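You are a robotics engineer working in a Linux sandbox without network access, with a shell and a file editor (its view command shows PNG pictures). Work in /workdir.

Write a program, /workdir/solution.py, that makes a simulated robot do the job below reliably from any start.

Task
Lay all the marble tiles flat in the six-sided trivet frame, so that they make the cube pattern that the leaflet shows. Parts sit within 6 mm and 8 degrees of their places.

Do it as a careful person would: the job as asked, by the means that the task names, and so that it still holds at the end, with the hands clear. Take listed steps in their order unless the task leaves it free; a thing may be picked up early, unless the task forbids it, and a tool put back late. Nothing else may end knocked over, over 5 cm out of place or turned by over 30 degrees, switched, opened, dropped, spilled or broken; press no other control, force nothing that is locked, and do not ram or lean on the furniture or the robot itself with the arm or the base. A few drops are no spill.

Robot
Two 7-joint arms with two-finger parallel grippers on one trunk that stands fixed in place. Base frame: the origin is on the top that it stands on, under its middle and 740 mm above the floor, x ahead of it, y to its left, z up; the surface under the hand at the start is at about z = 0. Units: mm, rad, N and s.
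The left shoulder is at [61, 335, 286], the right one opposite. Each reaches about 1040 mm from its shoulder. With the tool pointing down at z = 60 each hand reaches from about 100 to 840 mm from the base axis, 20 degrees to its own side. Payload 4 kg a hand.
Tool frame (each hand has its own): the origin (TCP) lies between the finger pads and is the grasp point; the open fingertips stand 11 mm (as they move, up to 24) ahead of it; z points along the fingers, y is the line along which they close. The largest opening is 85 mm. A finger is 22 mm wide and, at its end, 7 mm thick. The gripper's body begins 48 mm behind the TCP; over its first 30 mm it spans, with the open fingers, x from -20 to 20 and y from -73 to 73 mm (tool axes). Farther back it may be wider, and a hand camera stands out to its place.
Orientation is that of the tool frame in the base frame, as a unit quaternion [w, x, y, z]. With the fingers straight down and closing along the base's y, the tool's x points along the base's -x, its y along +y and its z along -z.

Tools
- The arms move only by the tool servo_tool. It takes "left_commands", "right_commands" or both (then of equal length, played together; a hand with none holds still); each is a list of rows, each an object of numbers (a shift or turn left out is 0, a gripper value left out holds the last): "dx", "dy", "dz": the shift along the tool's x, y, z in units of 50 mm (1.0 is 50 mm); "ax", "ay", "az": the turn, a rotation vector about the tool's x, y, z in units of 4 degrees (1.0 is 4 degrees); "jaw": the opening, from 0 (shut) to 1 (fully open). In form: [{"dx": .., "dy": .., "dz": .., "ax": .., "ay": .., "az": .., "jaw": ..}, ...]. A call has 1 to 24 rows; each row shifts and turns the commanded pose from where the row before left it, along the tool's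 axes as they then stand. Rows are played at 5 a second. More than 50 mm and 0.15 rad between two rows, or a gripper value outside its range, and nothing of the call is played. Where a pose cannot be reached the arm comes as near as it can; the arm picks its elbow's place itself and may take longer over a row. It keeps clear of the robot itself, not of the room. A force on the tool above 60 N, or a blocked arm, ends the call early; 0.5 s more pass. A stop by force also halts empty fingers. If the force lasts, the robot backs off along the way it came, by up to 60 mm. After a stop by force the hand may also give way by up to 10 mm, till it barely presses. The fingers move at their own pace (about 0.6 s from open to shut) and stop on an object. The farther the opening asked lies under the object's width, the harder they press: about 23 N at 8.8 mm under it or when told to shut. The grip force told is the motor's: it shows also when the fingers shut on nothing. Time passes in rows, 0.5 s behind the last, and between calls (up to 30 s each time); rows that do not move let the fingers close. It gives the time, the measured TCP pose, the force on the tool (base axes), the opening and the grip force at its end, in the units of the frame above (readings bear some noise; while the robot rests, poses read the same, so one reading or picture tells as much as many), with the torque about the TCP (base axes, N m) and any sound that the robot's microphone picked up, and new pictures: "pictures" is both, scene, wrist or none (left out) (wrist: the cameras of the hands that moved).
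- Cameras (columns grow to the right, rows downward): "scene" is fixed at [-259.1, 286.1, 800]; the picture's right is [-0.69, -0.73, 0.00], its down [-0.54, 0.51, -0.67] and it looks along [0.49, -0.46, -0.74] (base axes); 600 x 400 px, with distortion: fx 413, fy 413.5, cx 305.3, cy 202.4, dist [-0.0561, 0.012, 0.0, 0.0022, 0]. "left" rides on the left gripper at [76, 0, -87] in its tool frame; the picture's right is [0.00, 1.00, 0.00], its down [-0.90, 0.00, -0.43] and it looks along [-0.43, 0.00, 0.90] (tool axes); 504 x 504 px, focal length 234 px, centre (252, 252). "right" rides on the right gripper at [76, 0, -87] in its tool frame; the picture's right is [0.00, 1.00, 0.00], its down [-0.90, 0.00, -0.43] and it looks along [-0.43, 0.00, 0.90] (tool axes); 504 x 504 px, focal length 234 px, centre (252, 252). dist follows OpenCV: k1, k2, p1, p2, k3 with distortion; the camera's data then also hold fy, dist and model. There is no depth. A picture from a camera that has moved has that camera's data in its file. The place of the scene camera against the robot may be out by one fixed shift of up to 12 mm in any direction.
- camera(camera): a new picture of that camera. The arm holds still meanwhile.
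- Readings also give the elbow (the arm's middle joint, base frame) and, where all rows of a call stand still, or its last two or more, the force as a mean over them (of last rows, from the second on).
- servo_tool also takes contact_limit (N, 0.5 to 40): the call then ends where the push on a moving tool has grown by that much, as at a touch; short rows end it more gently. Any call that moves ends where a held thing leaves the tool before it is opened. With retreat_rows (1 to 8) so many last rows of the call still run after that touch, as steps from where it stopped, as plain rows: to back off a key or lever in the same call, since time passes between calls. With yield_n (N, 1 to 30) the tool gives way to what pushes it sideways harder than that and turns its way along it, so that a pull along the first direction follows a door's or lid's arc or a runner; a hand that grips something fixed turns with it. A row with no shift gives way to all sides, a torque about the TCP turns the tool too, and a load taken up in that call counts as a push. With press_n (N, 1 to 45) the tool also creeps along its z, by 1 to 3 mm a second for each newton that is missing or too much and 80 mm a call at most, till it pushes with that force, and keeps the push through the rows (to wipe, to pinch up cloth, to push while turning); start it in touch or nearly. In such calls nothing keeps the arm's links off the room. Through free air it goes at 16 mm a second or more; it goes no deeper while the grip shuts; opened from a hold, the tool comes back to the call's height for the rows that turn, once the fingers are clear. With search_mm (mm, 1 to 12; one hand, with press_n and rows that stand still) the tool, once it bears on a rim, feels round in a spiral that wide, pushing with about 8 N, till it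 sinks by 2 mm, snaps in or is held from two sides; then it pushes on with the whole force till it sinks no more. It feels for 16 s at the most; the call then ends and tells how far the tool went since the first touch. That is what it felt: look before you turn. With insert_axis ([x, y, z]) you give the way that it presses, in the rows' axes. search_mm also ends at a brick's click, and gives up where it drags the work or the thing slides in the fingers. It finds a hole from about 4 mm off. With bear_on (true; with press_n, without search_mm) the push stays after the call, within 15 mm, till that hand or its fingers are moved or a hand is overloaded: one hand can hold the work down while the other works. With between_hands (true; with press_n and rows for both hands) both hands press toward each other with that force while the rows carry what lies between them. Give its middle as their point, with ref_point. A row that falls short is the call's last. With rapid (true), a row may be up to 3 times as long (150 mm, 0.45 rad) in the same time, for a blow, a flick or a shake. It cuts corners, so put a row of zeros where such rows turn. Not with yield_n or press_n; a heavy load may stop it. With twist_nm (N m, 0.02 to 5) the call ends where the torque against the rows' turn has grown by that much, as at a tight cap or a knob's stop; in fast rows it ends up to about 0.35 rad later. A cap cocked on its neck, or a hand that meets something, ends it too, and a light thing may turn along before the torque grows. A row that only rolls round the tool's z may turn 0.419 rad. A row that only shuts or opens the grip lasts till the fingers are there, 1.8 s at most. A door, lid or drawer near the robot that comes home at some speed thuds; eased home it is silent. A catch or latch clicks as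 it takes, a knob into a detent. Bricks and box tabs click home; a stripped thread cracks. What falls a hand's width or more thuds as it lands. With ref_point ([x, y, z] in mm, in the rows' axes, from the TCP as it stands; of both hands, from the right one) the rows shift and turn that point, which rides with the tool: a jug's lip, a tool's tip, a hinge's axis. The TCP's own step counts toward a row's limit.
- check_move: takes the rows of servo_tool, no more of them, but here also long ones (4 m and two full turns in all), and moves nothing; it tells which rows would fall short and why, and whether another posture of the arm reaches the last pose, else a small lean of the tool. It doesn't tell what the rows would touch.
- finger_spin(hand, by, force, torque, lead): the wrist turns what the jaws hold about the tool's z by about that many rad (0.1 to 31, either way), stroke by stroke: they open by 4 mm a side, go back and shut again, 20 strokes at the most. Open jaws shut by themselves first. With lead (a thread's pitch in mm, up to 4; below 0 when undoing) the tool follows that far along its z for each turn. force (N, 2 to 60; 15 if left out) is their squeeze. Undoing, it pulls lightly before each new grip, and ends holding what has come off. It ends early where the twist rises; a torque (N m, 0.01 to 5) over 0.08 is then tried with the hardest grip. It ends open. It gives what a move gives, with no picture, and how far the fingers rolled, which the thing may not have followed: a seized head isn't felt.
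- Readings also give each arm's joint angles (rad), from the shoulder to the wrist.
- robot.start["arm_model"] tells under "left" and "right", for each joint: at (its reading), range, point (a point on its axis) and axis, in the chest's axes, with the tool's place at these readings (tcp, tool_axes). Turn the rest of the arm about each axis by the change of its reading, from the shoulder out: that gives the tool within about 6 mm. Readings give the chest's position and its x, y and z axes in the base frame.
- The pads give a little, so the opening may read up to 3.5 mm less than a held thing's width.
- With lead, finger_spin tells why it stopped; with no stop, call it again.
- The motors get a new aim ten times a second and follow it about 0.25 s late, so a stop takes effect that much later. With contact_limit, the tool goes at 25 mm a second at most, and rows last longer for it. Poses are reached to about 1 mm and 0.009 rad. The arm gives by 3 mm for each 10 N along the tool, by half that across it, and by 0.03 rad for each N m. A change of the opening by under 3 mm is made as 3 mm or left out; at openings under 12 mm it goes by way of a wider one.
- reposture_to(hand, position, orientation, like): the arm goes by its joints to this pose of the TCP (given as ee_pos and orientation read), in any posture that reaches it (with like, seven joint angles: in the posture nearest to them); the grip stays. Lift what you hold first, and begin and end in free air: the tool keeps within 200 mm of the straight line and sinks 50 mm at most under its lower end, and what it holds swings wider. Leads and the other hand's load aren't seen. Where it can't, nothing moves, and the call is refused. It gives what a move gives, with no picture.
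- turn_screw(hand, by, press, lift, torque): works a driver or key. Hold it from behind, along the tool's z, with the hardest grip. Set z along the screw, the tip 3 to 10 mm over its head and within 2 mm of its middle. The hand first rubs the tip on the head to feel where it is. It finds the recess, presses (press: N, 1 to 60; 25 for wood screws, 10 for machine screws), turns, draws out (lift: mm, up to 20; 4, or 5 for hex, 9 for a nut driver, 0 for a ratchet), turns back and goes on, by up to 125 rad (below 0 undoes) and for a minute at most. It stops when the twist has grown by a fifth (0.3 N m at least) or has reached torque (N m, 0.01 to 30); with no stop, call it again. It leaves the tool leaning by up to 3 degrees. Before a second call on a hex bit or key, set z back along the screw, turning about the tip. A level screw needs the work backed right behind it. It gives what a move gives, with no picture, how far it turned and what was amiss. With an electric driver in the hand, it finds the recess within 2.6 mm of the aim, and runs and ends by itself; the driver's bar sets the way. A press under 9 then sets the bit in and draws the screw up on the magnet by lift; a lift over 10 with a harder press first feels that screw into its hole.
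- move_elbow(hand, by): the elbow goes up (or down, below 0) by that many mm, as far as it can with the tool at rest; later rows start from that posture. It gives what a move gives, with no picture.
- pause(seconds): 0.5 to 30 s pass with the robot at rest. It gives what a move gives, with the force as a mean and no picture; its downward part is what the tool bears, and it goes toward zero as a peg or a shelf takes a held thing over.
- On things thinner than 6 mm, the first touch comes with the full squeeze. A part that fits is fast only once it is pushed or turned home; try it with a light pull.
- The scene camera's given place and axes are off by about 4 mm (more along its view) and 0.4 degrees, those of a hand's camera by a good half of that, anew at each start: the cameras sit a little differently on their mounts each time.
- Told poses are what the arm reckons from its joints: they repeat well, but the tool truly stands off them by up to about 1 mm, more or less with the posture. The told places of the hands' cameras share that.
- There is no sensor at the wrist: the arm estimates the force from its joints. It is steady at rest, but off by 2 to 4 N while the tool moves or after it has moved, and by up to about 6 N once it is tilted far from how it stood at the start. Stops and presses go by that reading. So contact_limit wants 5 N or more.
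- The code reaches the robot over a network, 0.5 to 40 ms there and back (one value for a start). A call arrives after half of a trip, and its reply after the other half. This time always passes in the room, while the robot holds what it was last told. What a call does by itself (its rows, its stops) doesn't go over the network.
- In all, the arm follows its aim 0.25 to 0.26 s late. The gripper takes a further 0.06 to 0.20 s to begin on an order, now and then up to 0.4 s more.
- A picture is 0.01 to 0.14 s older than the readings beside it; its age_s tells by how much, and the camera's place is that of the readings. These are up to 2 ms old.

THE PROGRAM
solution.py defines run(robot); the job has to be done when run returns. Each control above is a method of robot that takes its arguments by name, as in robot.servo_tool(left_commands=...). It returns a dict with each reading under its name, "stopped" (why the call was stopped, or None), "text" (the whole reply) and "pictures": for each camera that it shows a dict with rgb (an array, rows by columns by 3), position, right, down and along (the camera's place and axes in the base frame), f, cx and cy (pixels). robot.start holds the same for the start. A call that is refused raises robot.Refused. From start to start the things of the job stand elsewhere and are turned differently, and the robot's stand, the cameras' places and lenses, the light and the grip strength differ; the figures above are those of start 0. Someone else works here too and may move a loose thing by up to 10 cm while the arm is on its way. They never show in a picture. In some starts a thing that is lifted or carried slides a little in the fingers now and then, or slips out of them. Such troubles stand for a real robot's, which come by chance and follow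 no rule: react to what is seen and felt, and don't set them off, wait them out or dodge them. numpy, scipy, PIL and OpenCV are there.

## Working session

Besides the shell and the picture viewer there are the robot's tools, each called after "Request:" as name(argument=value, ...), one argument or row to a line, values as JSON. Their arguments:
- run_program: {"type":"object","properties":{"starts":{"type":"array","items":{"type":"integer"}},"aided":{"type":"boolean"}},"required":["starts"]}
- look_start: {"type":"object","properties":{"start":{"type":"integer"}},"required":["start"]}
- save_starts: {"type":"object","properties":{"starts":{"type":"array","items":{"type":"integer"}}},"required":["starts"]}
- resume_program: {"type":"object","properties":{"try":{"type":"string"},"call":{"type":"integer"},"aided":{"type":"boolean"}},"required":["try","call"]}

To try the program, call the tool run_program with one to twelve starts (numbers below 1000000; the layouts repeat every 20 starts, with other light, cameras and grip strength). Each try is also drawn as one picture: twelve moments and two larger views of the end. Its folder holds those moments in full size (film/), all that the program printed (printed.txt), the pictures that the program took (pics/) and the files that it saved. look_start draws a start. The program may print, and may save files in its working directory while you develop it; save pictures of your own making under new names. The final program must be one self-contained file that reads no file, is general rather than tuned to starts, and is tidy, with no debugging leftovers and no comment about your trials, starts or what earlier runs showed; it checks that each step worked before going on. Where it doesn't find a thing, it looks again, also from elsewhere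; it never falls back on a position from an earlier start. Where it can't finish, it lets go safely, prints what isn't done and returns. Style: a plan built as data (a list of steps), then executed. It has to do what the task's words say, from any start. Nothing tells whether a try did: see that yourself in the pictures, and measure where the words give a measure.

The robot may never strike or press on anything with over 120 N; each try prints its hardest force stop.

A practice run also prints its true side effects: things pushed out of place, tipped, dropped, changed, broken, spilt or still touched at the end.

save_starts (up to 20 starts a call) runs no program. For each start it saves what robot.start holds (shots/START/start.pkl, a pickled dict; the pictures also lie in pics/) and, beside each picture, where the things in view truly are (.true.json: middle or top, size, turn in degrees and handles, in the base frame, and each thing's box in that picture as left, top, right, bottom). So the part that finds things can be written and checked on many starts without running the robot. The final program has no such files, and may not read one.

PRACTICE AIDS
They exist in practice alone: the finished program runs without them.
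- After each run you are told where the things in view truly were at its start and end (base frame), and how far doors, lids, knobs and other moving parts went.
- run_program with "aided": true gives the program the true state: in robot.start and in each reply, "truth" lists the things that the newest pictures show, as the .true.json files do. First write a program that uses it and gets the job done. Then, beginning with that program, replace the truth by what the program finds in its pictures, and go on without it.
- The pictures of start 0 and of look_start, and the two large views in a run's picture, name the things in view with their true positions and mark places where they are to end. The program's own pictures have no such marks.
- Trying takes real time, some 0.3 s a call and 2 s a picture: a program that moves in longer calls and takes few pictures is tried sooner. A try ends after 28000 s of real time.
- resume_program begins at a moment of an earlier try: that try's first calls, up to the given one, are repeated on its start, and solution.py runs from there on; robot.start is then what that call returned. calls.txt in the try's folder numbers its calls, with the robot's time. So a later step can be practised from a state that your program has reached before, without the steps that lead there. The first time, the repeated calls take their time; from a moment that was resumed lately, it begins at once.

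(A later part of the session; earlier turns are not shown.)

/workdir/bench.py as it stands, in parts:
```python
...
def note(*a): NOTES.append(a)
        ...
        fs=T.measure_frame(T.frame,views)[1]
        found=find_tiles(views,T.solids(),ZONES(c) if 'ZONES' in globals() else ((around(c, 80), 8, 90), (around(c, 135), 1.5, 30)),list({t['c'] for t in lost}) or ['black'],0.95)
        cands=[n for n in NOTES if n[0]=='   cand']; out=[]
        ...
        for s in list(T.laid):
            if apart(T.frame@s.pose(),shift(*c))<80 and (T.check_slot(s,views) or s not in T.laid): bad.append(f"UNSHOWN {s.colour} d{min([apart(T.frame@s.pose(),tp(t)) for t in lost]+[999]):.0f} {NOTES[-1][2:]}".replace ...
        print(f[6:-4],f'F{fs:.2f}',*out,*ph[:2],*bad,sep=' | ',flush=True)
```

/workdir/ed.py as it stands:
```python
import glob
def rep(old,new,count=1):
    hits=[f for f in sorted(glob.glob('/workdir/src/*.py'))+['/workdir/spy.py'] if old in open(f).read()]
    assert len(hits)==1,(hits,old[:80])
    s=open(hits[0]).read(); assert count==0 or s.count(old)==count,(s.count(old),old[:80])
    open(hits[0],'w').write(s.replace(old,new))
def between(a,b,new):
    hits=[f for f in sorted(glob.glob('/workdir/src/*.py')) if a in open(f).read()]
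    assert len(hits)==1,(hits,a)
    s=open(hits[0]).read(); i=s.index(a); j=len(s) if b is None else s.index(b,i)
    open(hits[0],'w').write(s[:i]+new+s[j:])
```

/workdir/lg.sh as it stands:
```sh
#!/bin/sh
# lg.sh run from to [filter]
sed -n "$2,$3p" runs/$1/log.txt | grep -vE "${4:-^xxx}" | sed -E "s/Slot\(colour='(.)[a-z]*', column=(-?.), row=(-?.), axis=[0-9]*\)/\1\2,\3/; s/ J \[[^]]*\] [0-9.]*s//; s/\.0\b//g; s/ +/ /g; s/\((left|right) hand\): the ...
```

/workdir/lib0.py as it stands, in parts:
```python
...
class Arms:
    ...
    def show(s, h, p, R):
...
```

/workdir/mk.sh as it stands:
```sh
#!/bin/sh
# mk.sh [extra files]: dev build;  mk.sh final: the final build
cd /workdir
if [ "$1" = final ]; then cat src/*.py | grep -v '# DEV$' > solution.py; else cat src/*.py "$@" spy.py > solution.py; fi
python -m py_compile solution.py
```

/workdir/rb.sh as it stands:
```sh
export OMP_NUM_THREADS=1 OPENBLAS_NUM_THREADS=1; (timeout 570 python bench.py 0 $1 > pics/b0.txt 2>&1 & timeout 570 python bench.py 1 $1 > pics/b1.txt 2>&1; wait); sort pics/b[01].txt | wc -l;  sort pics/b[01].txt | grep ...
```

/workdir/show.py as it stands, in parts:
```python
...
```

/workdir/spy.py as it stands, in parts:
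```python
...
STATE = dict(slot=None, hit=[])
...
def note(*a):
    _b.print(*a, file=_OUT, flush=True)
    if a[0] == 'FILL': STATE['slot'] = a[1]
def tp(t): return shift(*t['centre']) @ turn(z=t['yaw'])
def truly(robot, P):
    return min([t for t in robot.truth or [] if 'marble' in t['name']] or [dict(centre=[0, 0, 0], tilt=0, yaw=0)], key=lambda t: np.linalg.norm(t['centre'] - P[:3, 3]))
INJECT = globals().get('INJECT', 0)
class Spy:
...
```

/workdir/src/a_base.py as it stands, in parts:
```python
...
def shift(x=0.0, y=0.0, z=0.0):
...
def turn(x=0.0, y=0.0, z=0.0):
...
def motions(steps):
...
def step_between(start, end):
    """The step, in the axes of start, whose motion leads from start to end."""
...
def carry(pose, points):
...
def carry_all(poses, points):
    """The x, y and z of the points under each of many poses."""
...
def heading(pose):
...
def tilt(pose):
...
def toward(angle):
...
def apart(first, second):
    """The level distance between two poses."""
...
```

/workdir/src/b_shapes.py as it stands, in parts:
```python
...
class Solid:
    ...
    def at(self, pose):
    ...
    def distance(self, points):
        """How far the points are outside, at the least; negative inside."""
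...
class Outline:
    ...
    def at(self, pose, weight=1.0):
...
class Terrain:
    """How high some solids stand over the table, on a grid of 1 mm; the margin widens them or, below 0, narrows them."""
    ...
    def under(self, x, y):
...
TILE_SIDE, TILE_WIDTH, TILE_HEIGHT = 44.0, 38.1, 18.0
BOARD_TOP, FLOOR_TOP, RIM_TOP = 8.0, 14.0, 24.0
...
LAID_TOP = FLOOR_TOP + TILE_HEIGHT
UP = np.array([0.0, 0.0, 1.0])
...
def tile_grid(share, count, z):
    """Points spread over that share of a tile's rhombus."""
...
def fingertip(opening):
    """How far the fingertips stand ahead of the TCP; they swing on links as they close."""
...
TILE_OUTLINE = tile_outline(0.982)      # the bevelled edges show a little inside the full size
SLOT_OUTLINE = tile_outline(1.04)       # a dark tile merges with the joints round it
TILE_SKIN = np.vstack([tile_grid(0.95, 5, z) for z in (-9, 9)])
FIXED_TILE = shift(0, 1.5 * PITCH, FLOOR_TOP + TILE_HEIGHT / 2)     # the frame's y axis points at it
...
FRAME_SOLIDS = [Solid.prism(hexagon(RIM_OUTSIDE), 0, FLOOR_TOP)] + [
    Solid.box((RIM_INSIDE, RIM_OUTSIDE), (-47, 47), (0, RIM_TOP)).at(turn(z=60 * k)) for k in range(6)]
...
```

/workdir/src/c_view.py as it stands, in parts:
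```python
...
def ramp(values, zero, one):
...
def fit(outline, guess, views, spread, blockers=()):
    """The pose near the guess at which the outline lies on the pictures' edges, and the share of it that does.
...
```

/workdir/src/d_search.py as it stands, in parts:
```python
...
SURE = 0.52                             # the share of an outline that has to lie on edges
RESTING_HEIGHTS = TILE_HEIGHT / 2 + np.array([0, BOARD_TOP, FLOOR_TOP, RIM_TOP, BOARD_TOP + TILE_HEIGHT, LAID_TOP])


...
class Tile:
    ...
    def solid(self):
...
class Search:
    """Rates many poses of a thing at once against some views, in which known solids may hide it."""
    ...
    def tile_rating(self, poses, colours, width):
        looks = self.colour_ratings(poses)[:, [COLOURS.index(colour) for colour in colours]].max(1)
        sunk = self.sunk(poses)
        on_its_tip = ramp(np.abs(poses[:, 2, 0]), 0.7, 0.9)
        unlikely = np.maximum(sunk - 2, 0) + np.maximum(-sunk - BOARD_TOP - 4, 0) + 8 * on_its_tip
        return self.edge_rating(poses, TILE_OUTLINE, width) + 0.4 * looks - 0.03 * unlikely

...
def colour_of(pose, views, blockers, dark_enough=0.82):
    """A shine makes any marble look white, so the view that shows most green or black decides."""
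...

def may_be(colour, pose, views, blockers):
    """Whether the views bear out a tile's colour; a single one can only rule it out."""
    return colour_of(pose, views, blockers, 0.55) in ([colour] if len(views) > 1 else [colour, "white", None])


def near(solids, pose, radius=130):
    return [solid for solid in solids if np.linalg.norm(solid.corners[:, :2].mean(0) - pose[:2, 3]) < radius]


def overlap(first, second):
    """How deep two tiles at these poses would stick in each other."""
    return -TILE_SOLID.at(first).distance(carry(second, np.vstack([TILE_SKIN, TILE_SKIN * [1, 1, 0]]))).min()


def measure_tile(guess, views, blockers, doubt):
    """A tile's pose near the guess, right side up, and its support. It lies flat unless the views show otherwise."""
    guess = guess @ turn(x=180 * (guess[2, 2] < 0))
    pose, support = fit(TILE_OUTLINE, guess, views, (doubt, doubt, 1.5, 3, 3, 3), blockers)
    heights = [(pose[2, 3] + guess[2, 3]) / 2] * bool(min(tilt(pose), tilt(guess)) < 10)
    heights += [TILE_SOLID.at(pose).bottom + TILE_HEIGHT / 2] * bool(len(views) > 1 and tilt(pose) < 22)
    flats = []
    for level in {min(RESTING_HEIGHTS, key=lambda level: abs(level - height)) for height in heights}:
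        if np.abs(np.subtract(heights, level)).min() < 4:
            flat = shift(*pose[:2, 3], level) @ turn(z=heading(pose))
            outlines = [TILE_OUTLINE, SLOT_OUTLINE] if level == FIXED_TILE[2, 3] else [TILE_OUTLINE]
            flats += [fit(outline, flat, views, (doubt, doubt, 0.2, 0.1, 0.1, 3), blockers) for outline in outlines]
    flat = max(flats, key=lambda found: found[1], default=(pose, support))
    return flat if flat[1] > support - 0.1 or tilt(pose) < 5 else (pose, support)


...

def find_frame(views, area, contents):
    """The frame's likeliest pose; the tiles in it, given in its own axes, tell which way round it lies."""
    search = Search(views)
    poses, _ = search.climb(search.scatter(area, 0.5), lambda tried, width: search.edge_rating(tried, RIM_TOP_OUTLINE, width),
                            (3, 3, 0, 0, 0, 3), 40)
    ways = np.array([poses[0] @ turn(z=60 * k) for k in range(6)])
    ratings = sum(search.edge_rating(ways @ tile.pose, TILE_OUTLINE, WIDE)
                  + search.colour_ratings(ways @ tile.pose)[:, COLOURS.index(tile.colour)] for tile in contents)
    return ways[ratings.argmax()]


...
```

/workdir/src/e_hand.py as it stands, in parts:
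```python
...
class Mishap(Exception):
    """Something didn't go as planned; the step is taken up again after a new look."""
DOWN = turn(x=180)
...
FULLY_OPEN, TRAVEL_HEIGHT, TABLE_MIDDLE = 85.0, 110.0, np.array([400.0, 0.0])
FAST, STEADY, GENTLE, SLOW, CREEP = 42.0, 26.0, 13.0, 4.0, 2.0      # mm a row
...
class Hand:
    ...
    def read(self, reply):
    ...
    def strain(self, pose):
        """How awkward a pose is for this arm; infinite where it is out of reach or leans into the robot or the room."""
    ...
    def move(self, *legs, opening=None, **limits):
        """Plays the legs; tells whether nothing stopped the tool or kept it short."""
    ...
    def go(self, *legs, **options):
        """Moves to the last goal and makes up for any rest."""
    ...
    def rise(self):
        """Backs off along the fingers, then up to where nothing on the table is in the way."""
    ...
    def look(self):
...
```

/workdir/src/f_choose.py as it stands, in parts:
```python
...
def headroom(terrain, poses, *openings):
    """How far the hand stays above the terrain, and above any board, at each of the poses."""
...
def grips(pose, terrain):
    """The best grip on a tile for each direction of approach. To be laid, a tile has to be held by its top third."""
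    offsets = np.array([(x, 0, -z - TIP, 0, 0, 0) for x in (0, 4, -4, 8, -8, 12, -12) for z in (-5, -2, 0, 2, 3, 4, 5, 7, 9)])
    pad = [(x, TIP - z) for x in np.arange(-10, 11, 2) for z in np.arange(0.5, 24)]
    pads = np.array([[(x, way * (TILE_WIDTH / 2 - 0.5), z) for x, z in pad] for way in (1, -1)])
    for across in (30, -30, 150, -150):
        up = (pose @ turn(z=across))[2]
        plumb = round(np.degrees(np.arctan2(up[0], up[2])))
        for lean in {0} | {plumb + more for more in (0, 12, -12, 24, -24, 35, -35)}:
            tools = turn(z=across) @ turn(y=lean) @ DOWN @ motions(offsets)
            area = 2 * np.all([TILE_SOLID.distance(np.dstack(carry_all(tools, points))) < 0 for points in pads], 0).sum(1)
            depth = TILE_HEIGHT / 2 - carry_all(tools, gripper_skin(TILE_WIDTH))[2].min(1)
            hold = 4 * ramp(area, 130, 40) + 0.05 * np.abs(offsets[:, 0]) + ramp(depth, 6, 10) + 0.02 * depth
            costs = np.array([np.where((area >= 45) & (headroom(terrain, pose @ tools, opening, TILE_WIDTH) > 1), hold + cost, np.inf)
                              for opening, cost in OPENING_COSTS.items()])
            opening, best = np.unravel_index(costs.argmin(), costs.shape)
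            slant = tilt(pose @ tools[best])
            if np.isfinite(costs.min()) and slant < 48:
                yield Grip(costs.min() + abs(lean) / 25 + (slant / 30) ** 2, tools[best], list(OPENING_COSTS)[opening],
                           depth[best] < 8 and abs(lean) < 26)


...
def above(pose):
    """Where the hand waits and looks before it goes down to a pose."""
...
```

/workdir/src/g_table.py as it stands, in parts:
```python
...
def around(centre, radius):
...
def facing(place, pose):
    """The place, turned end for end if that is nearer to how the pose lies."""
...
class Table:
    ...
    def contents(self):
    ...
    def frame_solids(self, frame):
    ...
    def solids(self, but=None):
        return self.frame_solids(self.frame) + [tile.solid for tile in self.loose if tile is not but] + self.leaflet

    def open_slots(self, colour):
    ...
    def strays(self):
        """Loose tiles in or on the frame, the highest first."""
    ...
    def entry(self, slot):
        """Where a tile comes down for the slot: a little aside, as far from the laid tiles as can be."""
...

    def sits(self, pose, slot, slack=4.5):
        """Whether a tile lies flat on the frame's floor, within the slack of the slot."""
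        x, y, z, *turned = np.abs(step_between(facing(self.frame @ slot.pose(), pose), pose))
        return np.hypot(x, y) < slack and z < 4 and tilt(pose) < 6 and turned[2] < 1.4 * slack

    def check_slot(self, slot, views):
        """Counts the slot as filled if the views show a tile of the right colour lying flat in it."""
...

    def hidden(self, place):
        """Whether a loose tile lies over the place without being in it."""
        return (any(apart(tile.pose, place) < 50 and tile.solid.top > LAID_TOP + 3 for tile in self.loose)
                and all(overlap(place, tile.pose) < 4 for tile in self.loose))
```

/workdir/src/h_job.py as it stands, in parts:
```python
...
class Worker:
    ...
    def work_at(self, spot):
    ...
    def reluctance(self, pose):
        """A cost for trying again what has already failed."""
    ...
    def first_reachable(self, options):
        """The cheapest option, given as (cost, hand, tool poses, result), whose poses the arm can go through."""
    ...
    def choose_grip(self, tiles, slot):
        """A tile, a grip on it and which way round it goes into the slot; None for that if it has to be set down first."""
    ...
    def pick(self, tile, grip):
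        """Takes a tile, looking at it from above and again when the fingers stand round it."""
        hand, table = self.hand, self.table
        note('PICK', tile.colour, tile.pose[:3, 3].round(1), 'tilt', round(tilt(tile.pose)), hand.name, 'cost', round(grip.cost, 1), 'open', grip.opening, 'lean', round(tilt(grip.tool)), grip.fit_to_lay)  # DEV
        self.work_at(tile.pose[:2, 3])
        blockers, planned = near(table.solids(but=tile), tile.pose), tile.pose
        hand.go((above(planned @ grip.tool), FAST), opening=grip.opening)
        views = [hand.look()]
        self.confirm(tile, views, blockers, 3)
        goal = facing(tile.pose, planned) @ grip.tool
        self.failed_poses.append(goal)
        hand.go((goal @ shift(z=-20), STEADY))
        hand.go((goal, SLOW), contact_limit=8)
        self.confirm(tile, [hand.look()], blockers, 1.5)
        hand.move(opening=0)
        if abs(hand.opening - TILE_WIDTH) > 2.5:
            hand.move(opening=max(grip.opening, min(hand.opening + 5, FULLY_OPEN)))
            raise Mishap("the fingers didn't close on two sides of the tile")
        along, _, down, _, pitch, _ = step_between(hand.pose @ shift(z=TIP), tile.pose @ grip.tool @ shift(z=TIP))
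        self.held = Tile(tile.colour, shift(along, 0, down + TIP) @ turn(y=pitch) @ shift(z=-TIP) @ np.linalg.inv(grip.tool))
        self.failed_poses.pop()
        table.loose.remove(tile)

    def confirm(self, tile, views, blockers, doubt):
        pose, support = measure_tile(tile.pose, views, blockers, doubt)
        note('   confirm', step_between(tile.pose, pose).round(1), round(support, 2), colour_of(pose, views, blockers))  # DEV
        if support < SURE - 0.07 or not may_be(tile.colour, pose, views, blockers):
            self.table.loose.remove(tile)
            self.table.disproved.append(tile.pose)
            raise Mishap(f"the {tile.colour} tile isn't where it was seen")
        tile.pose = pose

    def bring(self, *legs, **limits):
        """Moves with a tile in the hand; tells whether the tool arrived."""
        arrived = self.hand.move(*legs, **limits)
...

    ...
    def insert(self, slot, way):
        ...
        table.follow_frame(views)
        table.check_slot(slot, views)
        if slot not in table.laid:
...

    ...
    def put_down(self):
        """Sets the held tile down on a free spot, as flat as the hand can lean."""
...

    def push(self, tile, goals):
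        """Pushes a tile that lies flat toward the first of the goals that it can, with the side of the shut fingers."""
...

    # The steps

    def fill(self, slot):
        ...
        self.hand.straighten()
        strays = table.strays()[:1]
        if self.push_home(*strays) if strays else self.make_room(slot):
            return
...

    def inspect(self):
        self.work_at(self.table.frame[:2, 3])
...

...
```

```bash
cd /workdir && for r in 011_start9 011_start12; do for n in $(grep -n "two sides" runs/$r/log.txt | cut -d: -f1 | head -3); do ./lg.sh $r $((n-11)) $n ' pic [0-9]+$|check every'; echo; done; done; grep -m2 "355.0, -77" runs/011_start9/log.txt
```

```text
PICK green [297.4 90.8 32.9] tilt 0 left cost 1.3 open 54 lean 12 True
 #460 l 892.1 [305.8 90.9 117.3] F [0.8 1.1 1.4] w 54
 confirm [-6.6 3.3 0.1 0. 0. 3.4] 0.78 green
 #462 l 893.1 [314.6 92.2 78.6] F [-0.9 1 1.6] w 54
 #463 l 894.9 [309.7 92.1 58.3] F [-0.9 1.1 1.3] w 54
 confirm [-2.5 0.9 0. -0. -0. -1.8] 0.69 green
 #465 l 896.2 [309.8 92.1 58.5] F [-0.7 1 1.2] w 0
 #466 l 897.3 [309.8 92.1 58.5] F [-0.8 0.9 1.2] w 54.8
MISHAP lay tile 9 (green) the fingers didn't close on two sides of the tile

PICK green [363. -26.5 40.9] tilt 0 left cost 0.1 open 54 lean 0 True
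 #477 l 921.4 [362.4 -26.8 125.9] F [-1.1 0 0.3] w 54.4
 confirm [ 2.3 -6. 0.1 -0. -0. 4.7] 0.67 green
 #479 l 922.5 [367.7 -30.9 86.3] F [-0.8 1.2 1.6] w 54.4
 #480 l 924 [367.8 -30.5 66.3] F [-1.2 0.5 2.6] w 54.4
 confirm [ 5.8 -2.5 -0.1 0. -0. -3.3] 0.69 green
 #482 l 925.5 [367.7 -30.5 66.5] F [-1.2 0.5 2.6] w 0
 #483 l 926.9 [367.8 -30.5 66.5] F [-1.3 0.6 2.7] w 53.6
MISHAP lay tile 9 (green) the fingers didn't close on two sides of the tile

PICK green [299.3 90.3 33. ] tilt 0 right cost 0.1 open 54 lean 0 True
 #522 r 1025.1 [300.7 89.8 118.9] F [-0.1 0.3 2.2] w 54
 confirm [-1.4 -2.7 -0.1 -0. 0. 0.2] 0.74 green
 #524 r 1026.1 [299.1 92.1 78.5] F [-0.2 -0.1 2.7] w 54
 #525 r 1027.7 [299.9 92.9 59.1] F [-0.6 0.8 3.4] w 54
 confirm [ 2.1 -1.7 0.1 -0. 0. -0.7] 0.71 green
 #527 r 1029.2 [299.9 93 59.4] F [-0.1 0.1 2.7] w 0
 #528 r 1030.3 [299.9 93.1 59.4] F [-0.2 0 2.5] w 54.8
MISHAP lay tile 8 (green) the fingers didn't close on two sides of the tile

PICK white [323.1 105.7 35.3] tilt 19 right cost 0.5 open 54 lean 0 True
 #177 r 288.8 [311.8 116.4 117.2] F [-1.2 -1.4 -0.6] w 53.9
 confirm [ 1.1 -1. 1.8 0.2 0.8 0.1] 0.95 white
 #179 r 289.8 [312.3 118.7 79.9] F [-0.3 -0.3 -1.8] w 53.9
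 #180 r 291.5 [317.6 113.1 61.8] F [-0.7 1.9 -0.8] w 53.9
 confirm [-0.3 0.5 -1.2 -0.2 1.3 0.5] 0.88 None
 #182 r 293.1 [318.3 115.1 65] F [0.7 0.2 3.1] w 0
 #183 r 294.6 [318.4 114.9 65.1] F [-1.9 -0.8 -2.2] w 53.9
MISHAP lay tile 5 (white) the fingers didn't close on two sides of the tile

PICK white [302.7 139.5 14.5] tilt 9 left cost 0.7 open 54 lean 5 True
 #349 l 548.7 [304.6 128.7 98.7] F [-1.6 -0.6 1.3] w 53.9
 confirm [-1.4 -0.3 2.8 0.1 8.5 2.4] 0.83 None
 #351 l 549.7 [305.1 133.8 62.7] F [-1.5 1.2 -1.3] w 53.9
 #352 l 551.6 [304.3 136 43] F [-0.2 1.9 0.9] w 53.9
 confirm [-0.4 0.4 -0. 0. 0. 2. ] 0.68 white
 #354 l 553 [306.3 134.5 48.9] F [0.1 1.8 15.4] w 11.9
 #355 l 554.7 [306.3 134.3 48.6] F [-2.4 0.5 -1.2] w 54.5
MISHAP lay tile 11 (white) the fingers didn't close on two sides of the tile

   #137 pic 43 ('green', [289.0, -97.0, 17.0], -54.0, 180) ('black', [355.0, -77.0, 13.0], 151.0, 14)
stock 7 [('black', [355.0, -77.0, 13.0]), ('green', [270.0, -84.0, 19.0])] Counter()
```

```bash
cd /workdir && ./lg.sh 011_start10 266 345 ' pic [0-9]+$|^   #[0-9]+ [lr] |shows.* 0\.[789][0-9]* [wgb]|check every' | head -40; grep -h "hardest\|Hardest" runs/011*/log.txt | sed 's/.*[Hh]ardest/hardest/' | cut -c1-120 | sort | uniq -c | sort -rn | head
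```

```text
FILL w2,0
PICK white [342.5 267.6 17.1] tilt 0 left cost 0.1 open 54 lean 0 True
 confirm [-0.1 0.2 -0. -0. -0. 0.3] 0.86 white
 confirm [-0.2 -0.2 0.1 0. -0. -0. ] 0.85 white
INJECTED
MISHAP lay tile 6 (white) the tile slipped out of the fingers
look around [347. 133.]
 #166 pic 55 ('white' [354 148 27] -53 0)
 frame support 0.79
 cand [354. 148.5 23.5] 0 0.41 0.52 white [0.67 0. 0. ]
 cand [354.1 148.7 23.4] 0 0.41 0.51 white [0.68 0. 0. ]
 cand [354.2 148.6 23.5] 0 0.38 0.52 white [0.67 0. 0. ]
 cand [354.2 148.6 23.5] 0 0.37 0.52 white [0.67 0. 0. ]
stock 5 [('black' [245 207 17])] Counter({'white': 2})
look around [347. 133.]
 frame support 0.77
 cand [353.9 150.2 23.4] 0 0.4 0.56 white [0.76 0. 0. ]
 cand [353.9 150.1 23.4] 0 0.4 0.56 white [0.76 0. 0. ]
stock 5 [('black' [245 207 17])] Counter({'white': 2})
 leaflet [531. 104.] -3.6 0.88
 frame support 0.72
 cand [354.4 148.5 23.8] 0 0.52 0.6 white [0.99 0. 0.06]
 cand [421.6 34.8 34.9] 0 0.35 0.54 white [0.76 0. 0. ]
 cand [421.6 34.9 34.9] 0 0.34 0.54 white [0.76 0. 0. ]
 cand [421.5 34.8 34.9] 0 0.34 0.55 white [0.75 0. 0. ]
 cand [421.8 34.7 33. ] 0 0.34 0.55 white [0.84 0. 0. ]
 cand [354.9 147.9 41. ] 0 0.31 0.47 white [0.83 0. 0.12]
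 cand [354.9 147.9 41.1] 0 0.31 0.47 white [0.85 0. 0.09]
survey [('green' [235 -251 17]) ('black' [338 -155 17]) ('green' [266 369 17]) ('black' [245 207 17]) ('white' [354 148 24])] Counter({'white': 1})
FILL w2,0
PICK white [354.4 148.5 23.8] tilt 0 right cost 0.1 open 54 lean 0 True
```

```bash
cd /workdir && grep -n "^survey\|^stock\|^FILL\|^PICK" runs/011_start10/log.txt | sed 's/\.0//g' | cut -c1-170 | sed -n 14,42p; python mkcases.py 011; ls cases | grep start10; python show.py 011_start10_055
```

```text
185:stock 3 [('white', [345, 186, 17]), ('green', [398, 65, 41])] Counter()
186:FILL Slot(colour='green', column=3, row=1, axis=120)
188:PICK green [398.2  64.9  41.1] tilt 0 left cost 0.1 open 54 lean 0 True
210:FILL Slot(colour='white', column=-2, row=0, axis=0)
212:PICK white [344.6 185.8  17.1] tilt 0 left cost 0.1 open 54 lean 0 True
241:stock 4 [('white', [343, 268, 17]), ('white', [420, 211, 17]), ('black', [245, 207, 17]), ('white', [337, 133, 9])] Counter()
242:FILL Slot(colour='white', column=-2, row=0, axis=0)
244:PICK white [419.7 210.6  16.9] tilt 0 left cost 0.1 open 54 lean 0 True
266:FILL Slot(colour='white', column=2, row=0, axis=0)
268:PICK white [342.5 267.6  17.1] tilt 0 left cost 0.1 open 54 lean 0 True
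297:stock 5 [('black', [245, 207, 17])] Counter({'white': 2})
312:stock 5 [('black', [245, 207, 17])] Counter({'white': 2})
342:survey [('green', [235, -251, 17]), ('black', [338, -155, 17]), ('green', [266, 369, 17]), ('black', [245, 207, 17]), ('white', [354, 148, 24])] Counter({'white': 1})
343:FILL Slot(colour='white', column=2, row=0, axis=0)
345:PICK white [354.4 148.5  23.8] tilt 0 right cost 0.1 open 54 lean 0 True
383:stock 6 [('black', [338, -155, 17]), ('white', [336, 134, 9])] Counter()
384:FILL Slot(colour='black', column=-1, row=-1, axis=60)
386:PICK black [ 338.1 -154.5   17. ] tilt 0 right cost 0.1 open 54 lean 0 True
413:stock 6 [('black', [319, -21, 31])] Counter()
414:FILL Slot(colour='black', column=-1, row=-1, axis=60)
416:PICK black [319.1 -20.8  31.4] tilt 27 right cost 1.5 open 54 lean 12 True
466:FILL Slot(colour='green', column=-3, row=-1, axis=120)
472:PICK green [ 234.7 -250.9   16.9] tilt 0 left cost 0.1 open 54 lean 0 True
504:stock 7 [('white', [336, 134, 9]), ('green', [298, 15, 38])] Counter()
505:FILL Slot(colour='green', column=-3, row=-1, axis=120)
507:PICK green [298.2  15.1  38.3] tilt 12 left cost 0.7 open 54 lean 5 True
529:FILL Slot(colour='green', column=1, row=-1, axis=120)
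531:PICK green [266.3 368.5  16.9] tilt 0 left cost 1.3 open 54 lean 12 True
566:stock 8 [('white', [336, 134, 9]), ('green', [318, 19, 33])] Counter()
runs/011_start10 13
runs/011_start12 12
runs/011_start2 3
runs/011_start4 13
runs/011_start5 9
runs/011_start9 19
011_start10_011.pkl
011_start10_022.pkl
011_start10_033.pkl
011_start10_044.pkl
011_start10_055.pkl
011_start10_059.pkl
011_start10_076.pkl
011_start10_082.pkl
011_start10_100.pkl
011_start10_111.pkl
011_start10_124.pkl
011_start10_130.pkl
011_start10_139.pklTraceback (most recent call last):
  File "/workdir/show.py", line 7, in <module>
    found=find_tiles(views,T.solids(),((around(c, 80), 8, 90), (around(c, 135), 1.5, 30)),list({t['c'] for t in lost}))
TypeError: find_tiles() missing 1 required positional argument: 'least'
```

View /workdir/pics/m1.png

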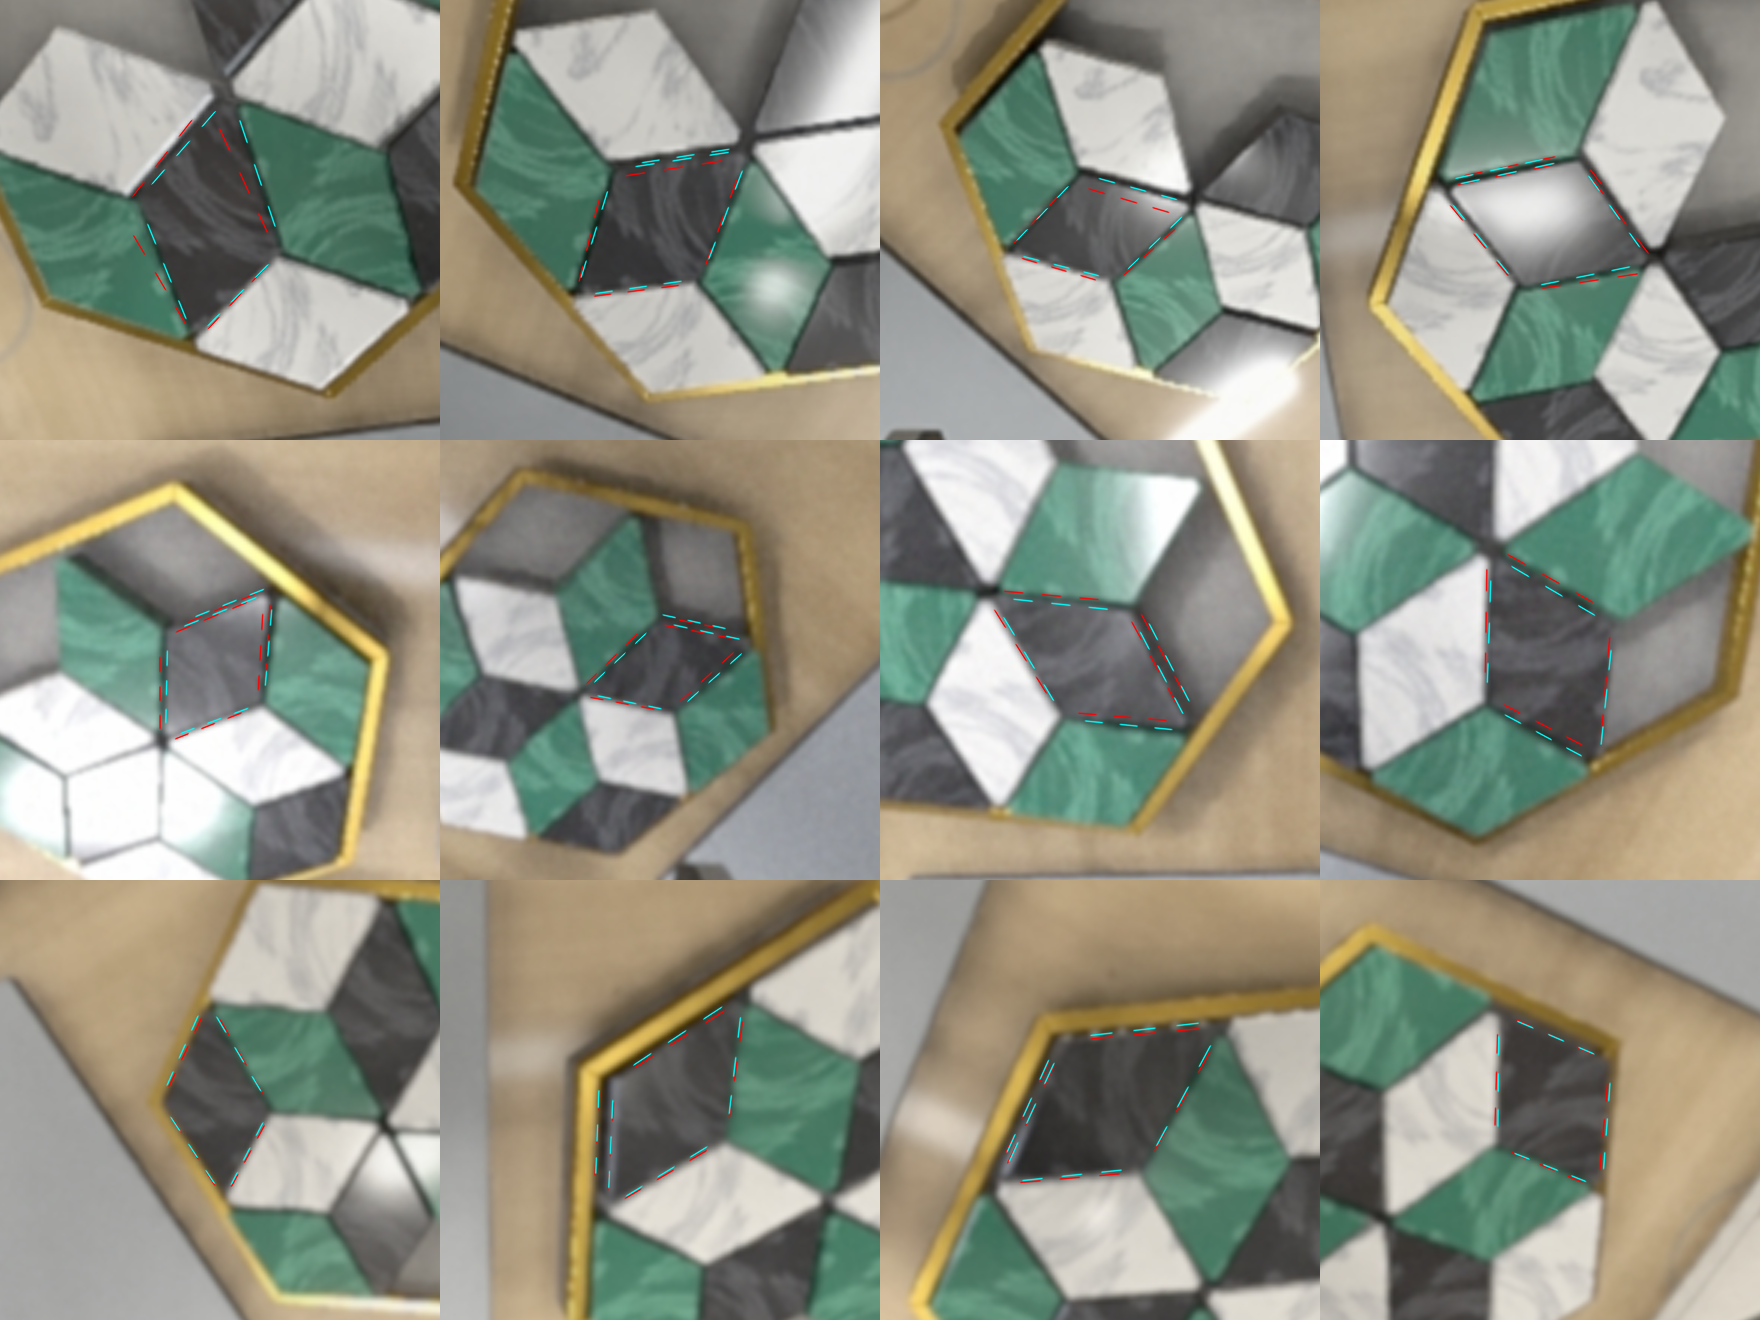

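```bash
cd /workdir && cat > e5.py <<'E'
from ed import *
rep('RESTING_HEIGHTS = TILE_HEIGHT / 2 + np.array([0, BOARD_TOP, FLOOR_TOP, RIM_TOP, BOARD_TOP + TILE_HEIGHT, LAID_TOP])\n','')
between('def may_be','def near(','')
rep('np.maximum(sunk - 2, 0) + np','2 * np.maximum(sunk - 2.5, 0) + np')
between('def measure_tile','def find_frame','''def laid_flat(pose, solids):
    """The poses in which a tile could lie flat at that place: on one of the solids, or else on the table or a board."""
    flat = shift(*pose[:2, 3], TILE_HEIGHT / 2) @ turn(z=heading(pose))
    underside = carry(flat, tile_grid(0.7, 9, -TILE_HEIGHT / 2 - 1))
    tops = [solid.top for solid in solids if solid.bottom < pose[2, 3] and solid.distance(underside + solid.top * UP).min() < 0]
    return [shift(z=z) @ flat for z in ([max(tops)] if tops else [0, BOARD_TOP])]


def measure_tile(guess, views, blockers, doubt):
    """A tile's pose near the guess, and its support. It lies flat unless the views show otherwise."""
    pose, support = fit(TILE_OUTLINE, guess, views, (doubt, doubt, 1.5, 3, 3, 3), blockers)
    lean, height = min(tilt(pose), tilt(guess)), (pose[2, 3] + guess[2, 3]) / 2
    flat = min(laid_flat(pose, blockers), key=lambda flat: abs(flat[2, 3] - height))
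    if lean > (20 if len(views) > 1 else 5) or abs(flat[2, 3] - height) > 4 + lean / 3:
        return pose, support
    outlines = [TILE_OUTLINE, SLOT_OUTLINE] if abs(flat[2, 3] - FIXED_TILE[2, 3]) < 1 else [TILE_OUTLINE]
    best = max((fit(outline, flat, views, (doubt, doubt, 0.2, 0.1, 0.1, 3), blockers) for outline in outlines), key=lambda found: found[1])
    return best if best[1] > support - 0.1 or tilt(pose) < 4 else (pose, support)


def find_tiles(views, solids, zones, colours, least):
    """The tiles in some zones apart from the known solids, the clearest first; least tells how clear one has to be at a pose."""
    found, tried = [], []
    for guess, rating in zip(*Search(views, solids).tiles(zones, colours)):
        if rating < 0.28 or len(tried) > 30:
            break
        if any(overlap(tile.pose, guess) > 4 for tile in found) or sum(apart(pose, guess) < 6 for pose in tried) > 1:
            continue
        tried.append(guess)
        blockers = near(solids + [tile.solid for tile in found], guess)
        pose, support = measure_tile(guess @ turn(x=180 * (guess[2, 2] < 0)), views, blockers, 1.5)
        colour = colour_of(pose, views, blockers)
        note('   cand', pose[:3, 3].round(1), round(tilt(pose)), round(rating, 2), round(support, 2), colour, STATE['shares'])  # DEV
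        if colour and support > max(SURE, least(pose) - rating):
            found.append(Tile(colour, pose))
    return found


''')
between('    def sits(self',None,'''    def sits(self, pose, slot, slack=7.0):
        """Whether a tile lies flat on the frame's floor, within the slack of the slot."""
        x, y, z, *turned = np.abs(step_between(facing(self.frame @ slot.pose(), pose), pose))
        return np.hypot(x, y) < slack and z < 4 and tilt(pose) < 6 and turned[2] < 1.3 * slack

    def record(self, tile):
        for slot in self.open_slots(tile.colour):
            if self.sits(tile.pose, slot):
                self.laid[slot] = np.linalg.inv(self.frame) @ tile.pose
                return
        self.loose.append(tile)

    def look_for(self, tile, views):
        """Records the tile if the views show it about there. One view isn't enough to judge its colour."""
        blockers = near(self.solids(), tile.pose)
        pose, support = measure_tile(tile.pose, views, blockers, 2)
        note('   shows', tile.colour, tile.pose[:3, 3].round(), step_between(tile.pose, pose).round(1), round(support, 2), colour_of(pose, views, blockers, 0.55), STATE['shares'])  # DEV
        if support > SURE and (len(views) == 1 or colour_of(pose, views, blockers, 0.55) == tile.colour):
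            self.record(Tile(tile.colour, pose))

    def least_clearness(self, pose):
        """The longer the search is in vain, the fainter a sign of a tile is followed up, but not where that has failed."""
        return max(0.88, 1.03 - 0.025 * self.vain_searches) + 0.08 * sum(apart(pose, other) < 12 for other in self.disproved)

    def add_missing(self, views, *zones):
        if self.missing():
            for tile in find_tiles(views, self.solids(), zones, list(self.missing()), self.least_clearness):
                if self.missing()[tile.colour]:
                    self.record(tile)
        self.vain_searches = self.vain_searches + 1 if self.missing() else 0

    def take_stock(self, views, centre):
        """Finds the missing tiles round a point, and checks that the known ones there haven't moved."""
        zones = (around(centre, 120 if self.vain_searches else 80), 8, 90), (around(centre, 135), 1.5, 30)
        self.add_missing(views, *zones)
        missing = self.missing()
        loose = [tile for tile in self.loose if apart(tile.pose, shift(*centre)) < 80]
        laid = {slot: Tile(slot.colour, self.frame @ pose) for slot, pose in self.laid.items()
                if apart(self.frame @ pose, shift(*centre)) < 80}
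        for tile in loose:
            self.loose.remove(tile)
            self.look_for(tile, views)
        for slot, tile in laid.items():
            del self.laid[slot]
            self.look_for(tile, views)
        if self.missing() != missing:
            self.add_missing(views, *zones)
        for tile in [*laid.values(), *loose]:
            if self.missing()[tile.colour] and self.hidden(tile):
                self.record(tile)

    def hidden(self, tile):
        """Whether another tile lies over this one's place without being in it."""
        return (any(apart(other.pose, tile.pose) < 50 and other.solid.top > tile.solid.top + 3 for other in self.loose)
                and all(overlap(tile.pose, other.pose) < 4 for other in self.loose))
''')
rep('table.check_slot(slot, views)','table.look_for(Tile(slot.colour, table.frame @ slot.pose()), views)')
rep(' or not may_be(tile.colour, pose, views, blockers):',':')
rep('''        blockers, planned = near(table.solids(but=tile), tile.pose), tile.pose
        hand.go((above(planned @ grip.tool), FAST), opening=grip.opening)
        views = [hand.look()]
        self.confirm(tile, views, blockers, 3)
        goal = facing(tile.pose, planned) @ grip.tool
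''','''        hand.go((above(tile.pose @ grip.tool), FAST), opening=grip.opening)
        self.confirm(tile, 3)
        goal = tile.pose @ grip.tool
''')
rep('self.confirm(tile, [hand.look()], blockers, 1.5)','self.confirm(tile, 1.5)')
rep('''            hand.move(opening=max(grip.opening, min(hand.opening + 5, FULLY_OPEN)))
''','''            hand.move(opening=max(grip.opening, min(hand.opening + 5, FULLY_OPEN)))
            table.forget(tile)
''')
between('    def confirm(','    def bring','''    def confirm(self, tile, doubt):
        pose, support = measure_tile(tile.pose, [self.hand.look()], near(self.table.solids(but=tile), tile.pose), doubt)
        note('   confirm', step_between(tile.pose, pose).round(1), round(support, 2))  # DEV
        if support < SURE - 0.07:
            self.table.forget(tile)
            raise Mishap(f"the {tile.colour} tile isn't where it was seen")
        tile.pose = pose

''')
rep('''    def look_for(self''','''    def forget(self, tile):
        self.loose.remove(tile)
        self.disproved.append(tile.pose)

    def look_for(self''')
between('    def push(self','    # The steps','''    def plan_push(self, tile, goals, solids):
        """Where the shut fingers start, touch and end to push a tile that lies flat to the first of the goals that they can."""
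        wide, narrow, options = Terrain(solids, 1), Terrain(solids, -4), []
        for rank, goal in enumerate(goals):
            step = step_between(tile.pose, goal)
            x, y, z = carry_all(tile.pose @ motions(np.linspace(0, step, 6)), TILE_SKIN)
            if (narrow.under(x, y) - z).max() > 4:
                continue
            for across, along, way in itertools.product((30, -30, 150, -150), (0, 5, 10, 15, 20), (0, 180)):
                middle = along * np.sign(np.sin(np.radians(2 * across)))
                finger = turn(z=across) @ shift(middle, -TILE_WIDTH / 2 - 6.7, 3 + fingertip(0)) @ turn(z=way) @ DOWN
                forward = toward(across + 90)
                square = forward @ step[:2] / np.linalg.norm(step[:2])
                start, end = tile.pose @ shift(*-3.5 * forward) @ finger, goal @ finger
                if square > 0.65 and headroom(wide, [start, end], 0).min() > 1:
                    options += [(3 * rank - 3 * square + abs(along - 5) / 8 + hand.strain(start) + self.reluctance(start),
                                 hand, [above(start), start, end], (start, tile.pose @ finger, end)) for hand in self.hands]
        return self.first_reachable(options)

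    def plan_homing(self, tile, slot):
        """A push that takes a tile on the frame's floor to the slot, at once or first along one of its sides."""
        home, sides = facing(self.table.frame @ slot.pose(), tile.pose), toward(np.array([30, -30]))
        offsets = (sides * np.linalg.solve(sides, step_between(home, tile.pose)[:2])).T
        goals = [home] + [home @ shift(*offset) for offset in sorted(offsets, key=np.linalg.norm)]
        return self.plan_push(tile, [goal for goal in goals if apart(goal, tile.pose) > 1.5], self.table.solids(but=tile))

    def push(self, tile, start, touch, end):
        hand = self.hand
        note('PUSH', tile.pose[:3, 3].round(1), step_between(touch, end).round(1))  # DEV
        self.work_at(tile.pose[:2, 3])
        hand.go((above(start), FAST), (start @ shift(z=-20), STEADY), opening=0)
        hand.go((start, SLOW), contact_limit=8)
        hand.move((touch, CREEP), (end, CREEP), contact_limit=8)
        hand.move((shift(*(start - touch)[:3, 3] / 2) @ hand.aim, SLOW))
        hand.rise()

    def tidy_up(self, next_slot):
        """Pushes home a tile that lies beside its slot or juts into the way to the next one; tells whether it has."""
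        table = self.table
        astray = [(tile, slot) for tile in table.strays()[:1] for slot in table.open_slots(tile.colour) if table.sits(tile.pose, slot, 25)]
        for slot, pose in () if table.strays() else table.laid.items():
            tile = Tile(slot.colour, table.frame @ pose)
            if self.nudges[slot] < 2 and (not table.sits(tile.pose, slot, 4) or overlap(table.entry(next_slot), tile.pose) > 1):
                astray.append((tile, slot))
        for tile, slot in astray:
            if poses := self.plan_homing(tile, slot):
                if tile in table.loose:
                    table.loose.remove(tile)
                else:
                    self.nudges[slot] += 1
                self.push(tile, *poses)
                return True
        return False

    def shove(self, tile):
        """Pushes a tile that can't be gripped a little, in any direction that is free."""
        goals = [shift(*18 * toward(angle)) @ tile.pose for angle in self.rng.permutation(range(0, 360, 15))]
        poses = self.plan_push(tile, goals, self.table.solids(but=tile))
        self.table.loose.remove(tile)
        if not poses:
            self.work_at(tile.pose[:2, 3])
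            raise Mishap(f"no {tile.colour} tile can be gripped")
        self.push(tile, *poses)

''')
between('''        strays = table.strays()[:1]
        if self.push_home''','    def inspect','''        if self.tidy_up(slot):
            return
        tiles = table.strays()[:1] or [tile for tile in table.loose if tile.colour == slot.colour]
        tiles = [tile for tile in tiles if not table.lying_on(tile)] or [other for tile in tiles for other in table.lying_on(tile)]
        if not tiles:
            raise Mishap(f"no {slot.colour} tile is seen")
        choice = self.choose_grip(tiles, slot)
        if not choice:
            return self.shove(self.rng.choice(tiles))
        tile, grip, way = choice
        self.pick(tile, grip)
        if way is None:
            self.put_down()
        else:
            self.insert(slot, way)

''')
between('    def hidden(self',None,'''    def lying_on(self, tile):
        """The loose tiles that lie over this one's place without being in it."""
        return [other for other in self.loose if overlap(shift(z=TILE_HEIGHT) @ tile.pose, other.pose) > 2
                and overlap(tile.pose, other.pose) < 4]
''')
rep('and self.hidden(tile):','and self.lying_on(tile):')
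rep('''        return self.frame_solids(self.frame) + [tile.solid for tile in self.loose if tile is not but] + self.leaflet
''','''        """Everything known, but for one tile."""
        tiles = [tile.solid.at(self.frame) for tile in self.contents()] + [tile.solid for tile in self.loose]
        others = [solid for solid in tiles if but is None or solid.distance(but.pose[:3, 3]) > -3]
        return [solid.at(self.frame) for solid in FRAME_SOLIDS] + others + self.leaflet
''')
rep('np.vstack([TILE_SKIN, TILE_SKIN * [1, 1, 0]])','np.vstack([TILE_SKIN * [1, 1, share] for share in (1, 0.5, 0)])')
# grips
rep('for z in (-5, -2, 0, 2, 3, 4, 5, 7, 9)])','for z in (-5, -2, 0, 1, 2, 3, 4, 5, 7, 9)])')
rep('hold = 4 * ramp(area, 130, 40) +','hold = 4 * ramp(area - 40 * (tilt(pose) > 5), 130, 40) +')
rep('depth[best] < 8 and','depth[best] < 8.5 and')
rep("    if a[0] == 'FILL': STATE['slot'] = a[1]\n","""    if a[0] == 'FILL': STATE['slot'] = a[1]
    if a[0] == 'MISHAP' and 'slipped' not in str(a[2]):
        STATE['bad'] = STATE.get('bad', 0) + 1 + 2 * ('gripped' in str(a[2]) or 'is seen' in str(a[2]))
        if STATE['bad'] > 11: raise RuntimeError('too many mishaps')
""")
E
python e5.py && ./mk.sh && python - <<'E'
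s=open('/workdir/bench.py').read()
s=s.replace("['black'],0.95)","['black'],lambda p:0.95)").replace("(T.check_slot(s,views) or s not in T.laid):","(T.look_for(Tile(s.colour,T.frame@T.laid.pop(s)),views) or s not in T.laid) and not (T.laid.update({s:s.pose()}) or T.lying_on(Tile('',T.frame@s.pose()))):").replace("NOTES[-1][2:]","NOTES[-1][3:]")
open('/workdir/bench.py','w').write(s)
s=open('/workdir/show.py').read().replace("for t in lost}))","for t in lost}),lambda p:.9)");open('/workdir/show.py','w').write(s)
E
sh rb.sh 011
```

```text
69
011_start10_055 | F0.79 | MISS white z9 t0 d10 f105
011_start10_059 | F0.77 | MISS white z9 t0 d10 f105
011_start12_094 | F0.68 | ok green z32 t14 d4 f78 -> e0.5 t14 r0.56 s0.8 green | PH#1 [300. 71. 41.] t0 r0.41 s0.57 green (([0. , 0.57, 0.13]),)
011_start4_105 | F0.71 | ok black z41 t0 d13 f55 -> e0.4 t0 r0.46 s0.78 black | PH#3 [386. 2. 23.] t0 r0.33 s0.67 black (([0., 0., 1.]),)
011_start4_109 | F0.73 | ok black z41 t0 d13 f55 -> e0.6 t0 r0.50 s0.73 black | PH#1 [390. 6. 23.] t0 r0.39 s0.57 black (([0., 0., 1.]),)
011_start4_147 | F0.75 | ok black z41 t0 d102 f55 -> e0.9 t0 r0.47 s0.72 black | PH#0 [384. 6. 23.] t0 r0.48 s0.59 black (([0., 0., 1.]),) | PH#4 [342. 74. 35.] t9 r0.35 s0.6 black (([0.35, 0.13, 1. ]),)
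011_start5_057 | F0.76 | ok green z19 t43 d84 f110 -> e0.3 t44 r0.50 s0.75 green | PH#1 [208. 42. 34.] t9 r0.35 s0.61 green (([0.41, 1. , 0. ]),)
011_start9_054 | F0.77 | ok white z23 t27 d41 f105 -> e0.7 t26 r0.55 s0.83 white | PH#2 [416. 223. 36.] t19 r0.47 s0.53 white (([0.97, 0. , 0. ]),)
011_start9_081 | F0.73 | ok green z19 t90 d50 f129 -> e0.4 t88 r0.49 s0.72 green | ok black z13 t14 d74 f110 -> e0.3 t10 r0.59 s0.79 black | PH#1 [359. 88. 44.] t8 r0.55 s0.93 black (([0., 0., 1.]),)
011_start9_161 | F0.78 | ok green z23 t0 d2 f68 -> e1.9 t0 r0.63 s0.81 green | PH#1 [363. -27. 41.] t0 r0.46 s0.58 green (([0.11, 0.83, 0.08]),)
011_start9_256 | F0.72 | MISS black z13 t14 d58 f110 -> e4.4 t0 r0.40 s0.53 black(([0.45, 0. , 1. ]),)
```

```bash
cd /workdir && sh rb.sh '0?[09]'
```

```text
90
010_start3_020 | F0.72 | MISS black z41 t0 d8 f22 -> e1.0 t0 r0.34 s0.65 black(([0.05, 0. , 0.96]),)
010_start3_024 | F0.74 | MISS black z41 t0 d8 f22 -> e0.9 t0 r0.33 s0.69 black(([0. , 0. , 0.93]),)
010_start3_058 | F0.73 | ok white z17 t0 d31 f191 -> e0.8 t0 r0.56 s0.75 white | PH#1 [318. 214. 26.] t2 r0.42 s0.57 white (([1., 0., 0.]),)
010_start3_120 | F0.74 | ok black z19 t90 d34 f111 -> e1.1 t90 r0.44 s0.75 black | PH#1 [238. 7. 40.] t11 r0.37 s0.62 black (([0. , 0.01, 1. ]),)
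010_start3_143 | F0.79 | ok black z19 t90 d52 f124 -> e0.7 t88 r0.43 s0.74 black | PH#1 [237. 3. 41.] t0 r0.38 s0.57 black (([0. , 0.31, 0.9 ]),) | PH#2 [237. 3. 41.] t0 r0.38 s0.57 black (([0. , 0.31, 0.9 ]),)
010_start3_178 | F0.74 | MISS black z19 t90 d125 f124 | PH#0 [234. 2. 37.] t5 r0.32 s0.65 black (([0.23, 0.13, 0.86]),)
010_start4_142 | F0.79 | ok green z19 t90 d8 f106 -> e0.4 t89 r0.43 s0.74 green | PH#2 [270. -7. 36.] t6 r0.39 s0.57 green (([0. , 1. , 0.07]),)
010_start4_146 | F0.79 | ok green z19 t90 d8 f106 -> e0.4 t89 r0.47 s0.77 green | PH#1 [266. -2. 35.] t6 r0.38 s0.58 green (([0., 1., 0.]),)
010_start4_236 | F0.77 | ok green z19 t90 d16 f105 -> e0.6 t88 r0.40 s0.71 green | PH#0 [270. -1. 40.] t9 r0.41 s0.55 green (([0.15, 0.83, 0.07]),)
010_start4_421 | F0.72 | MISS green z19 t90 d105 f105
```

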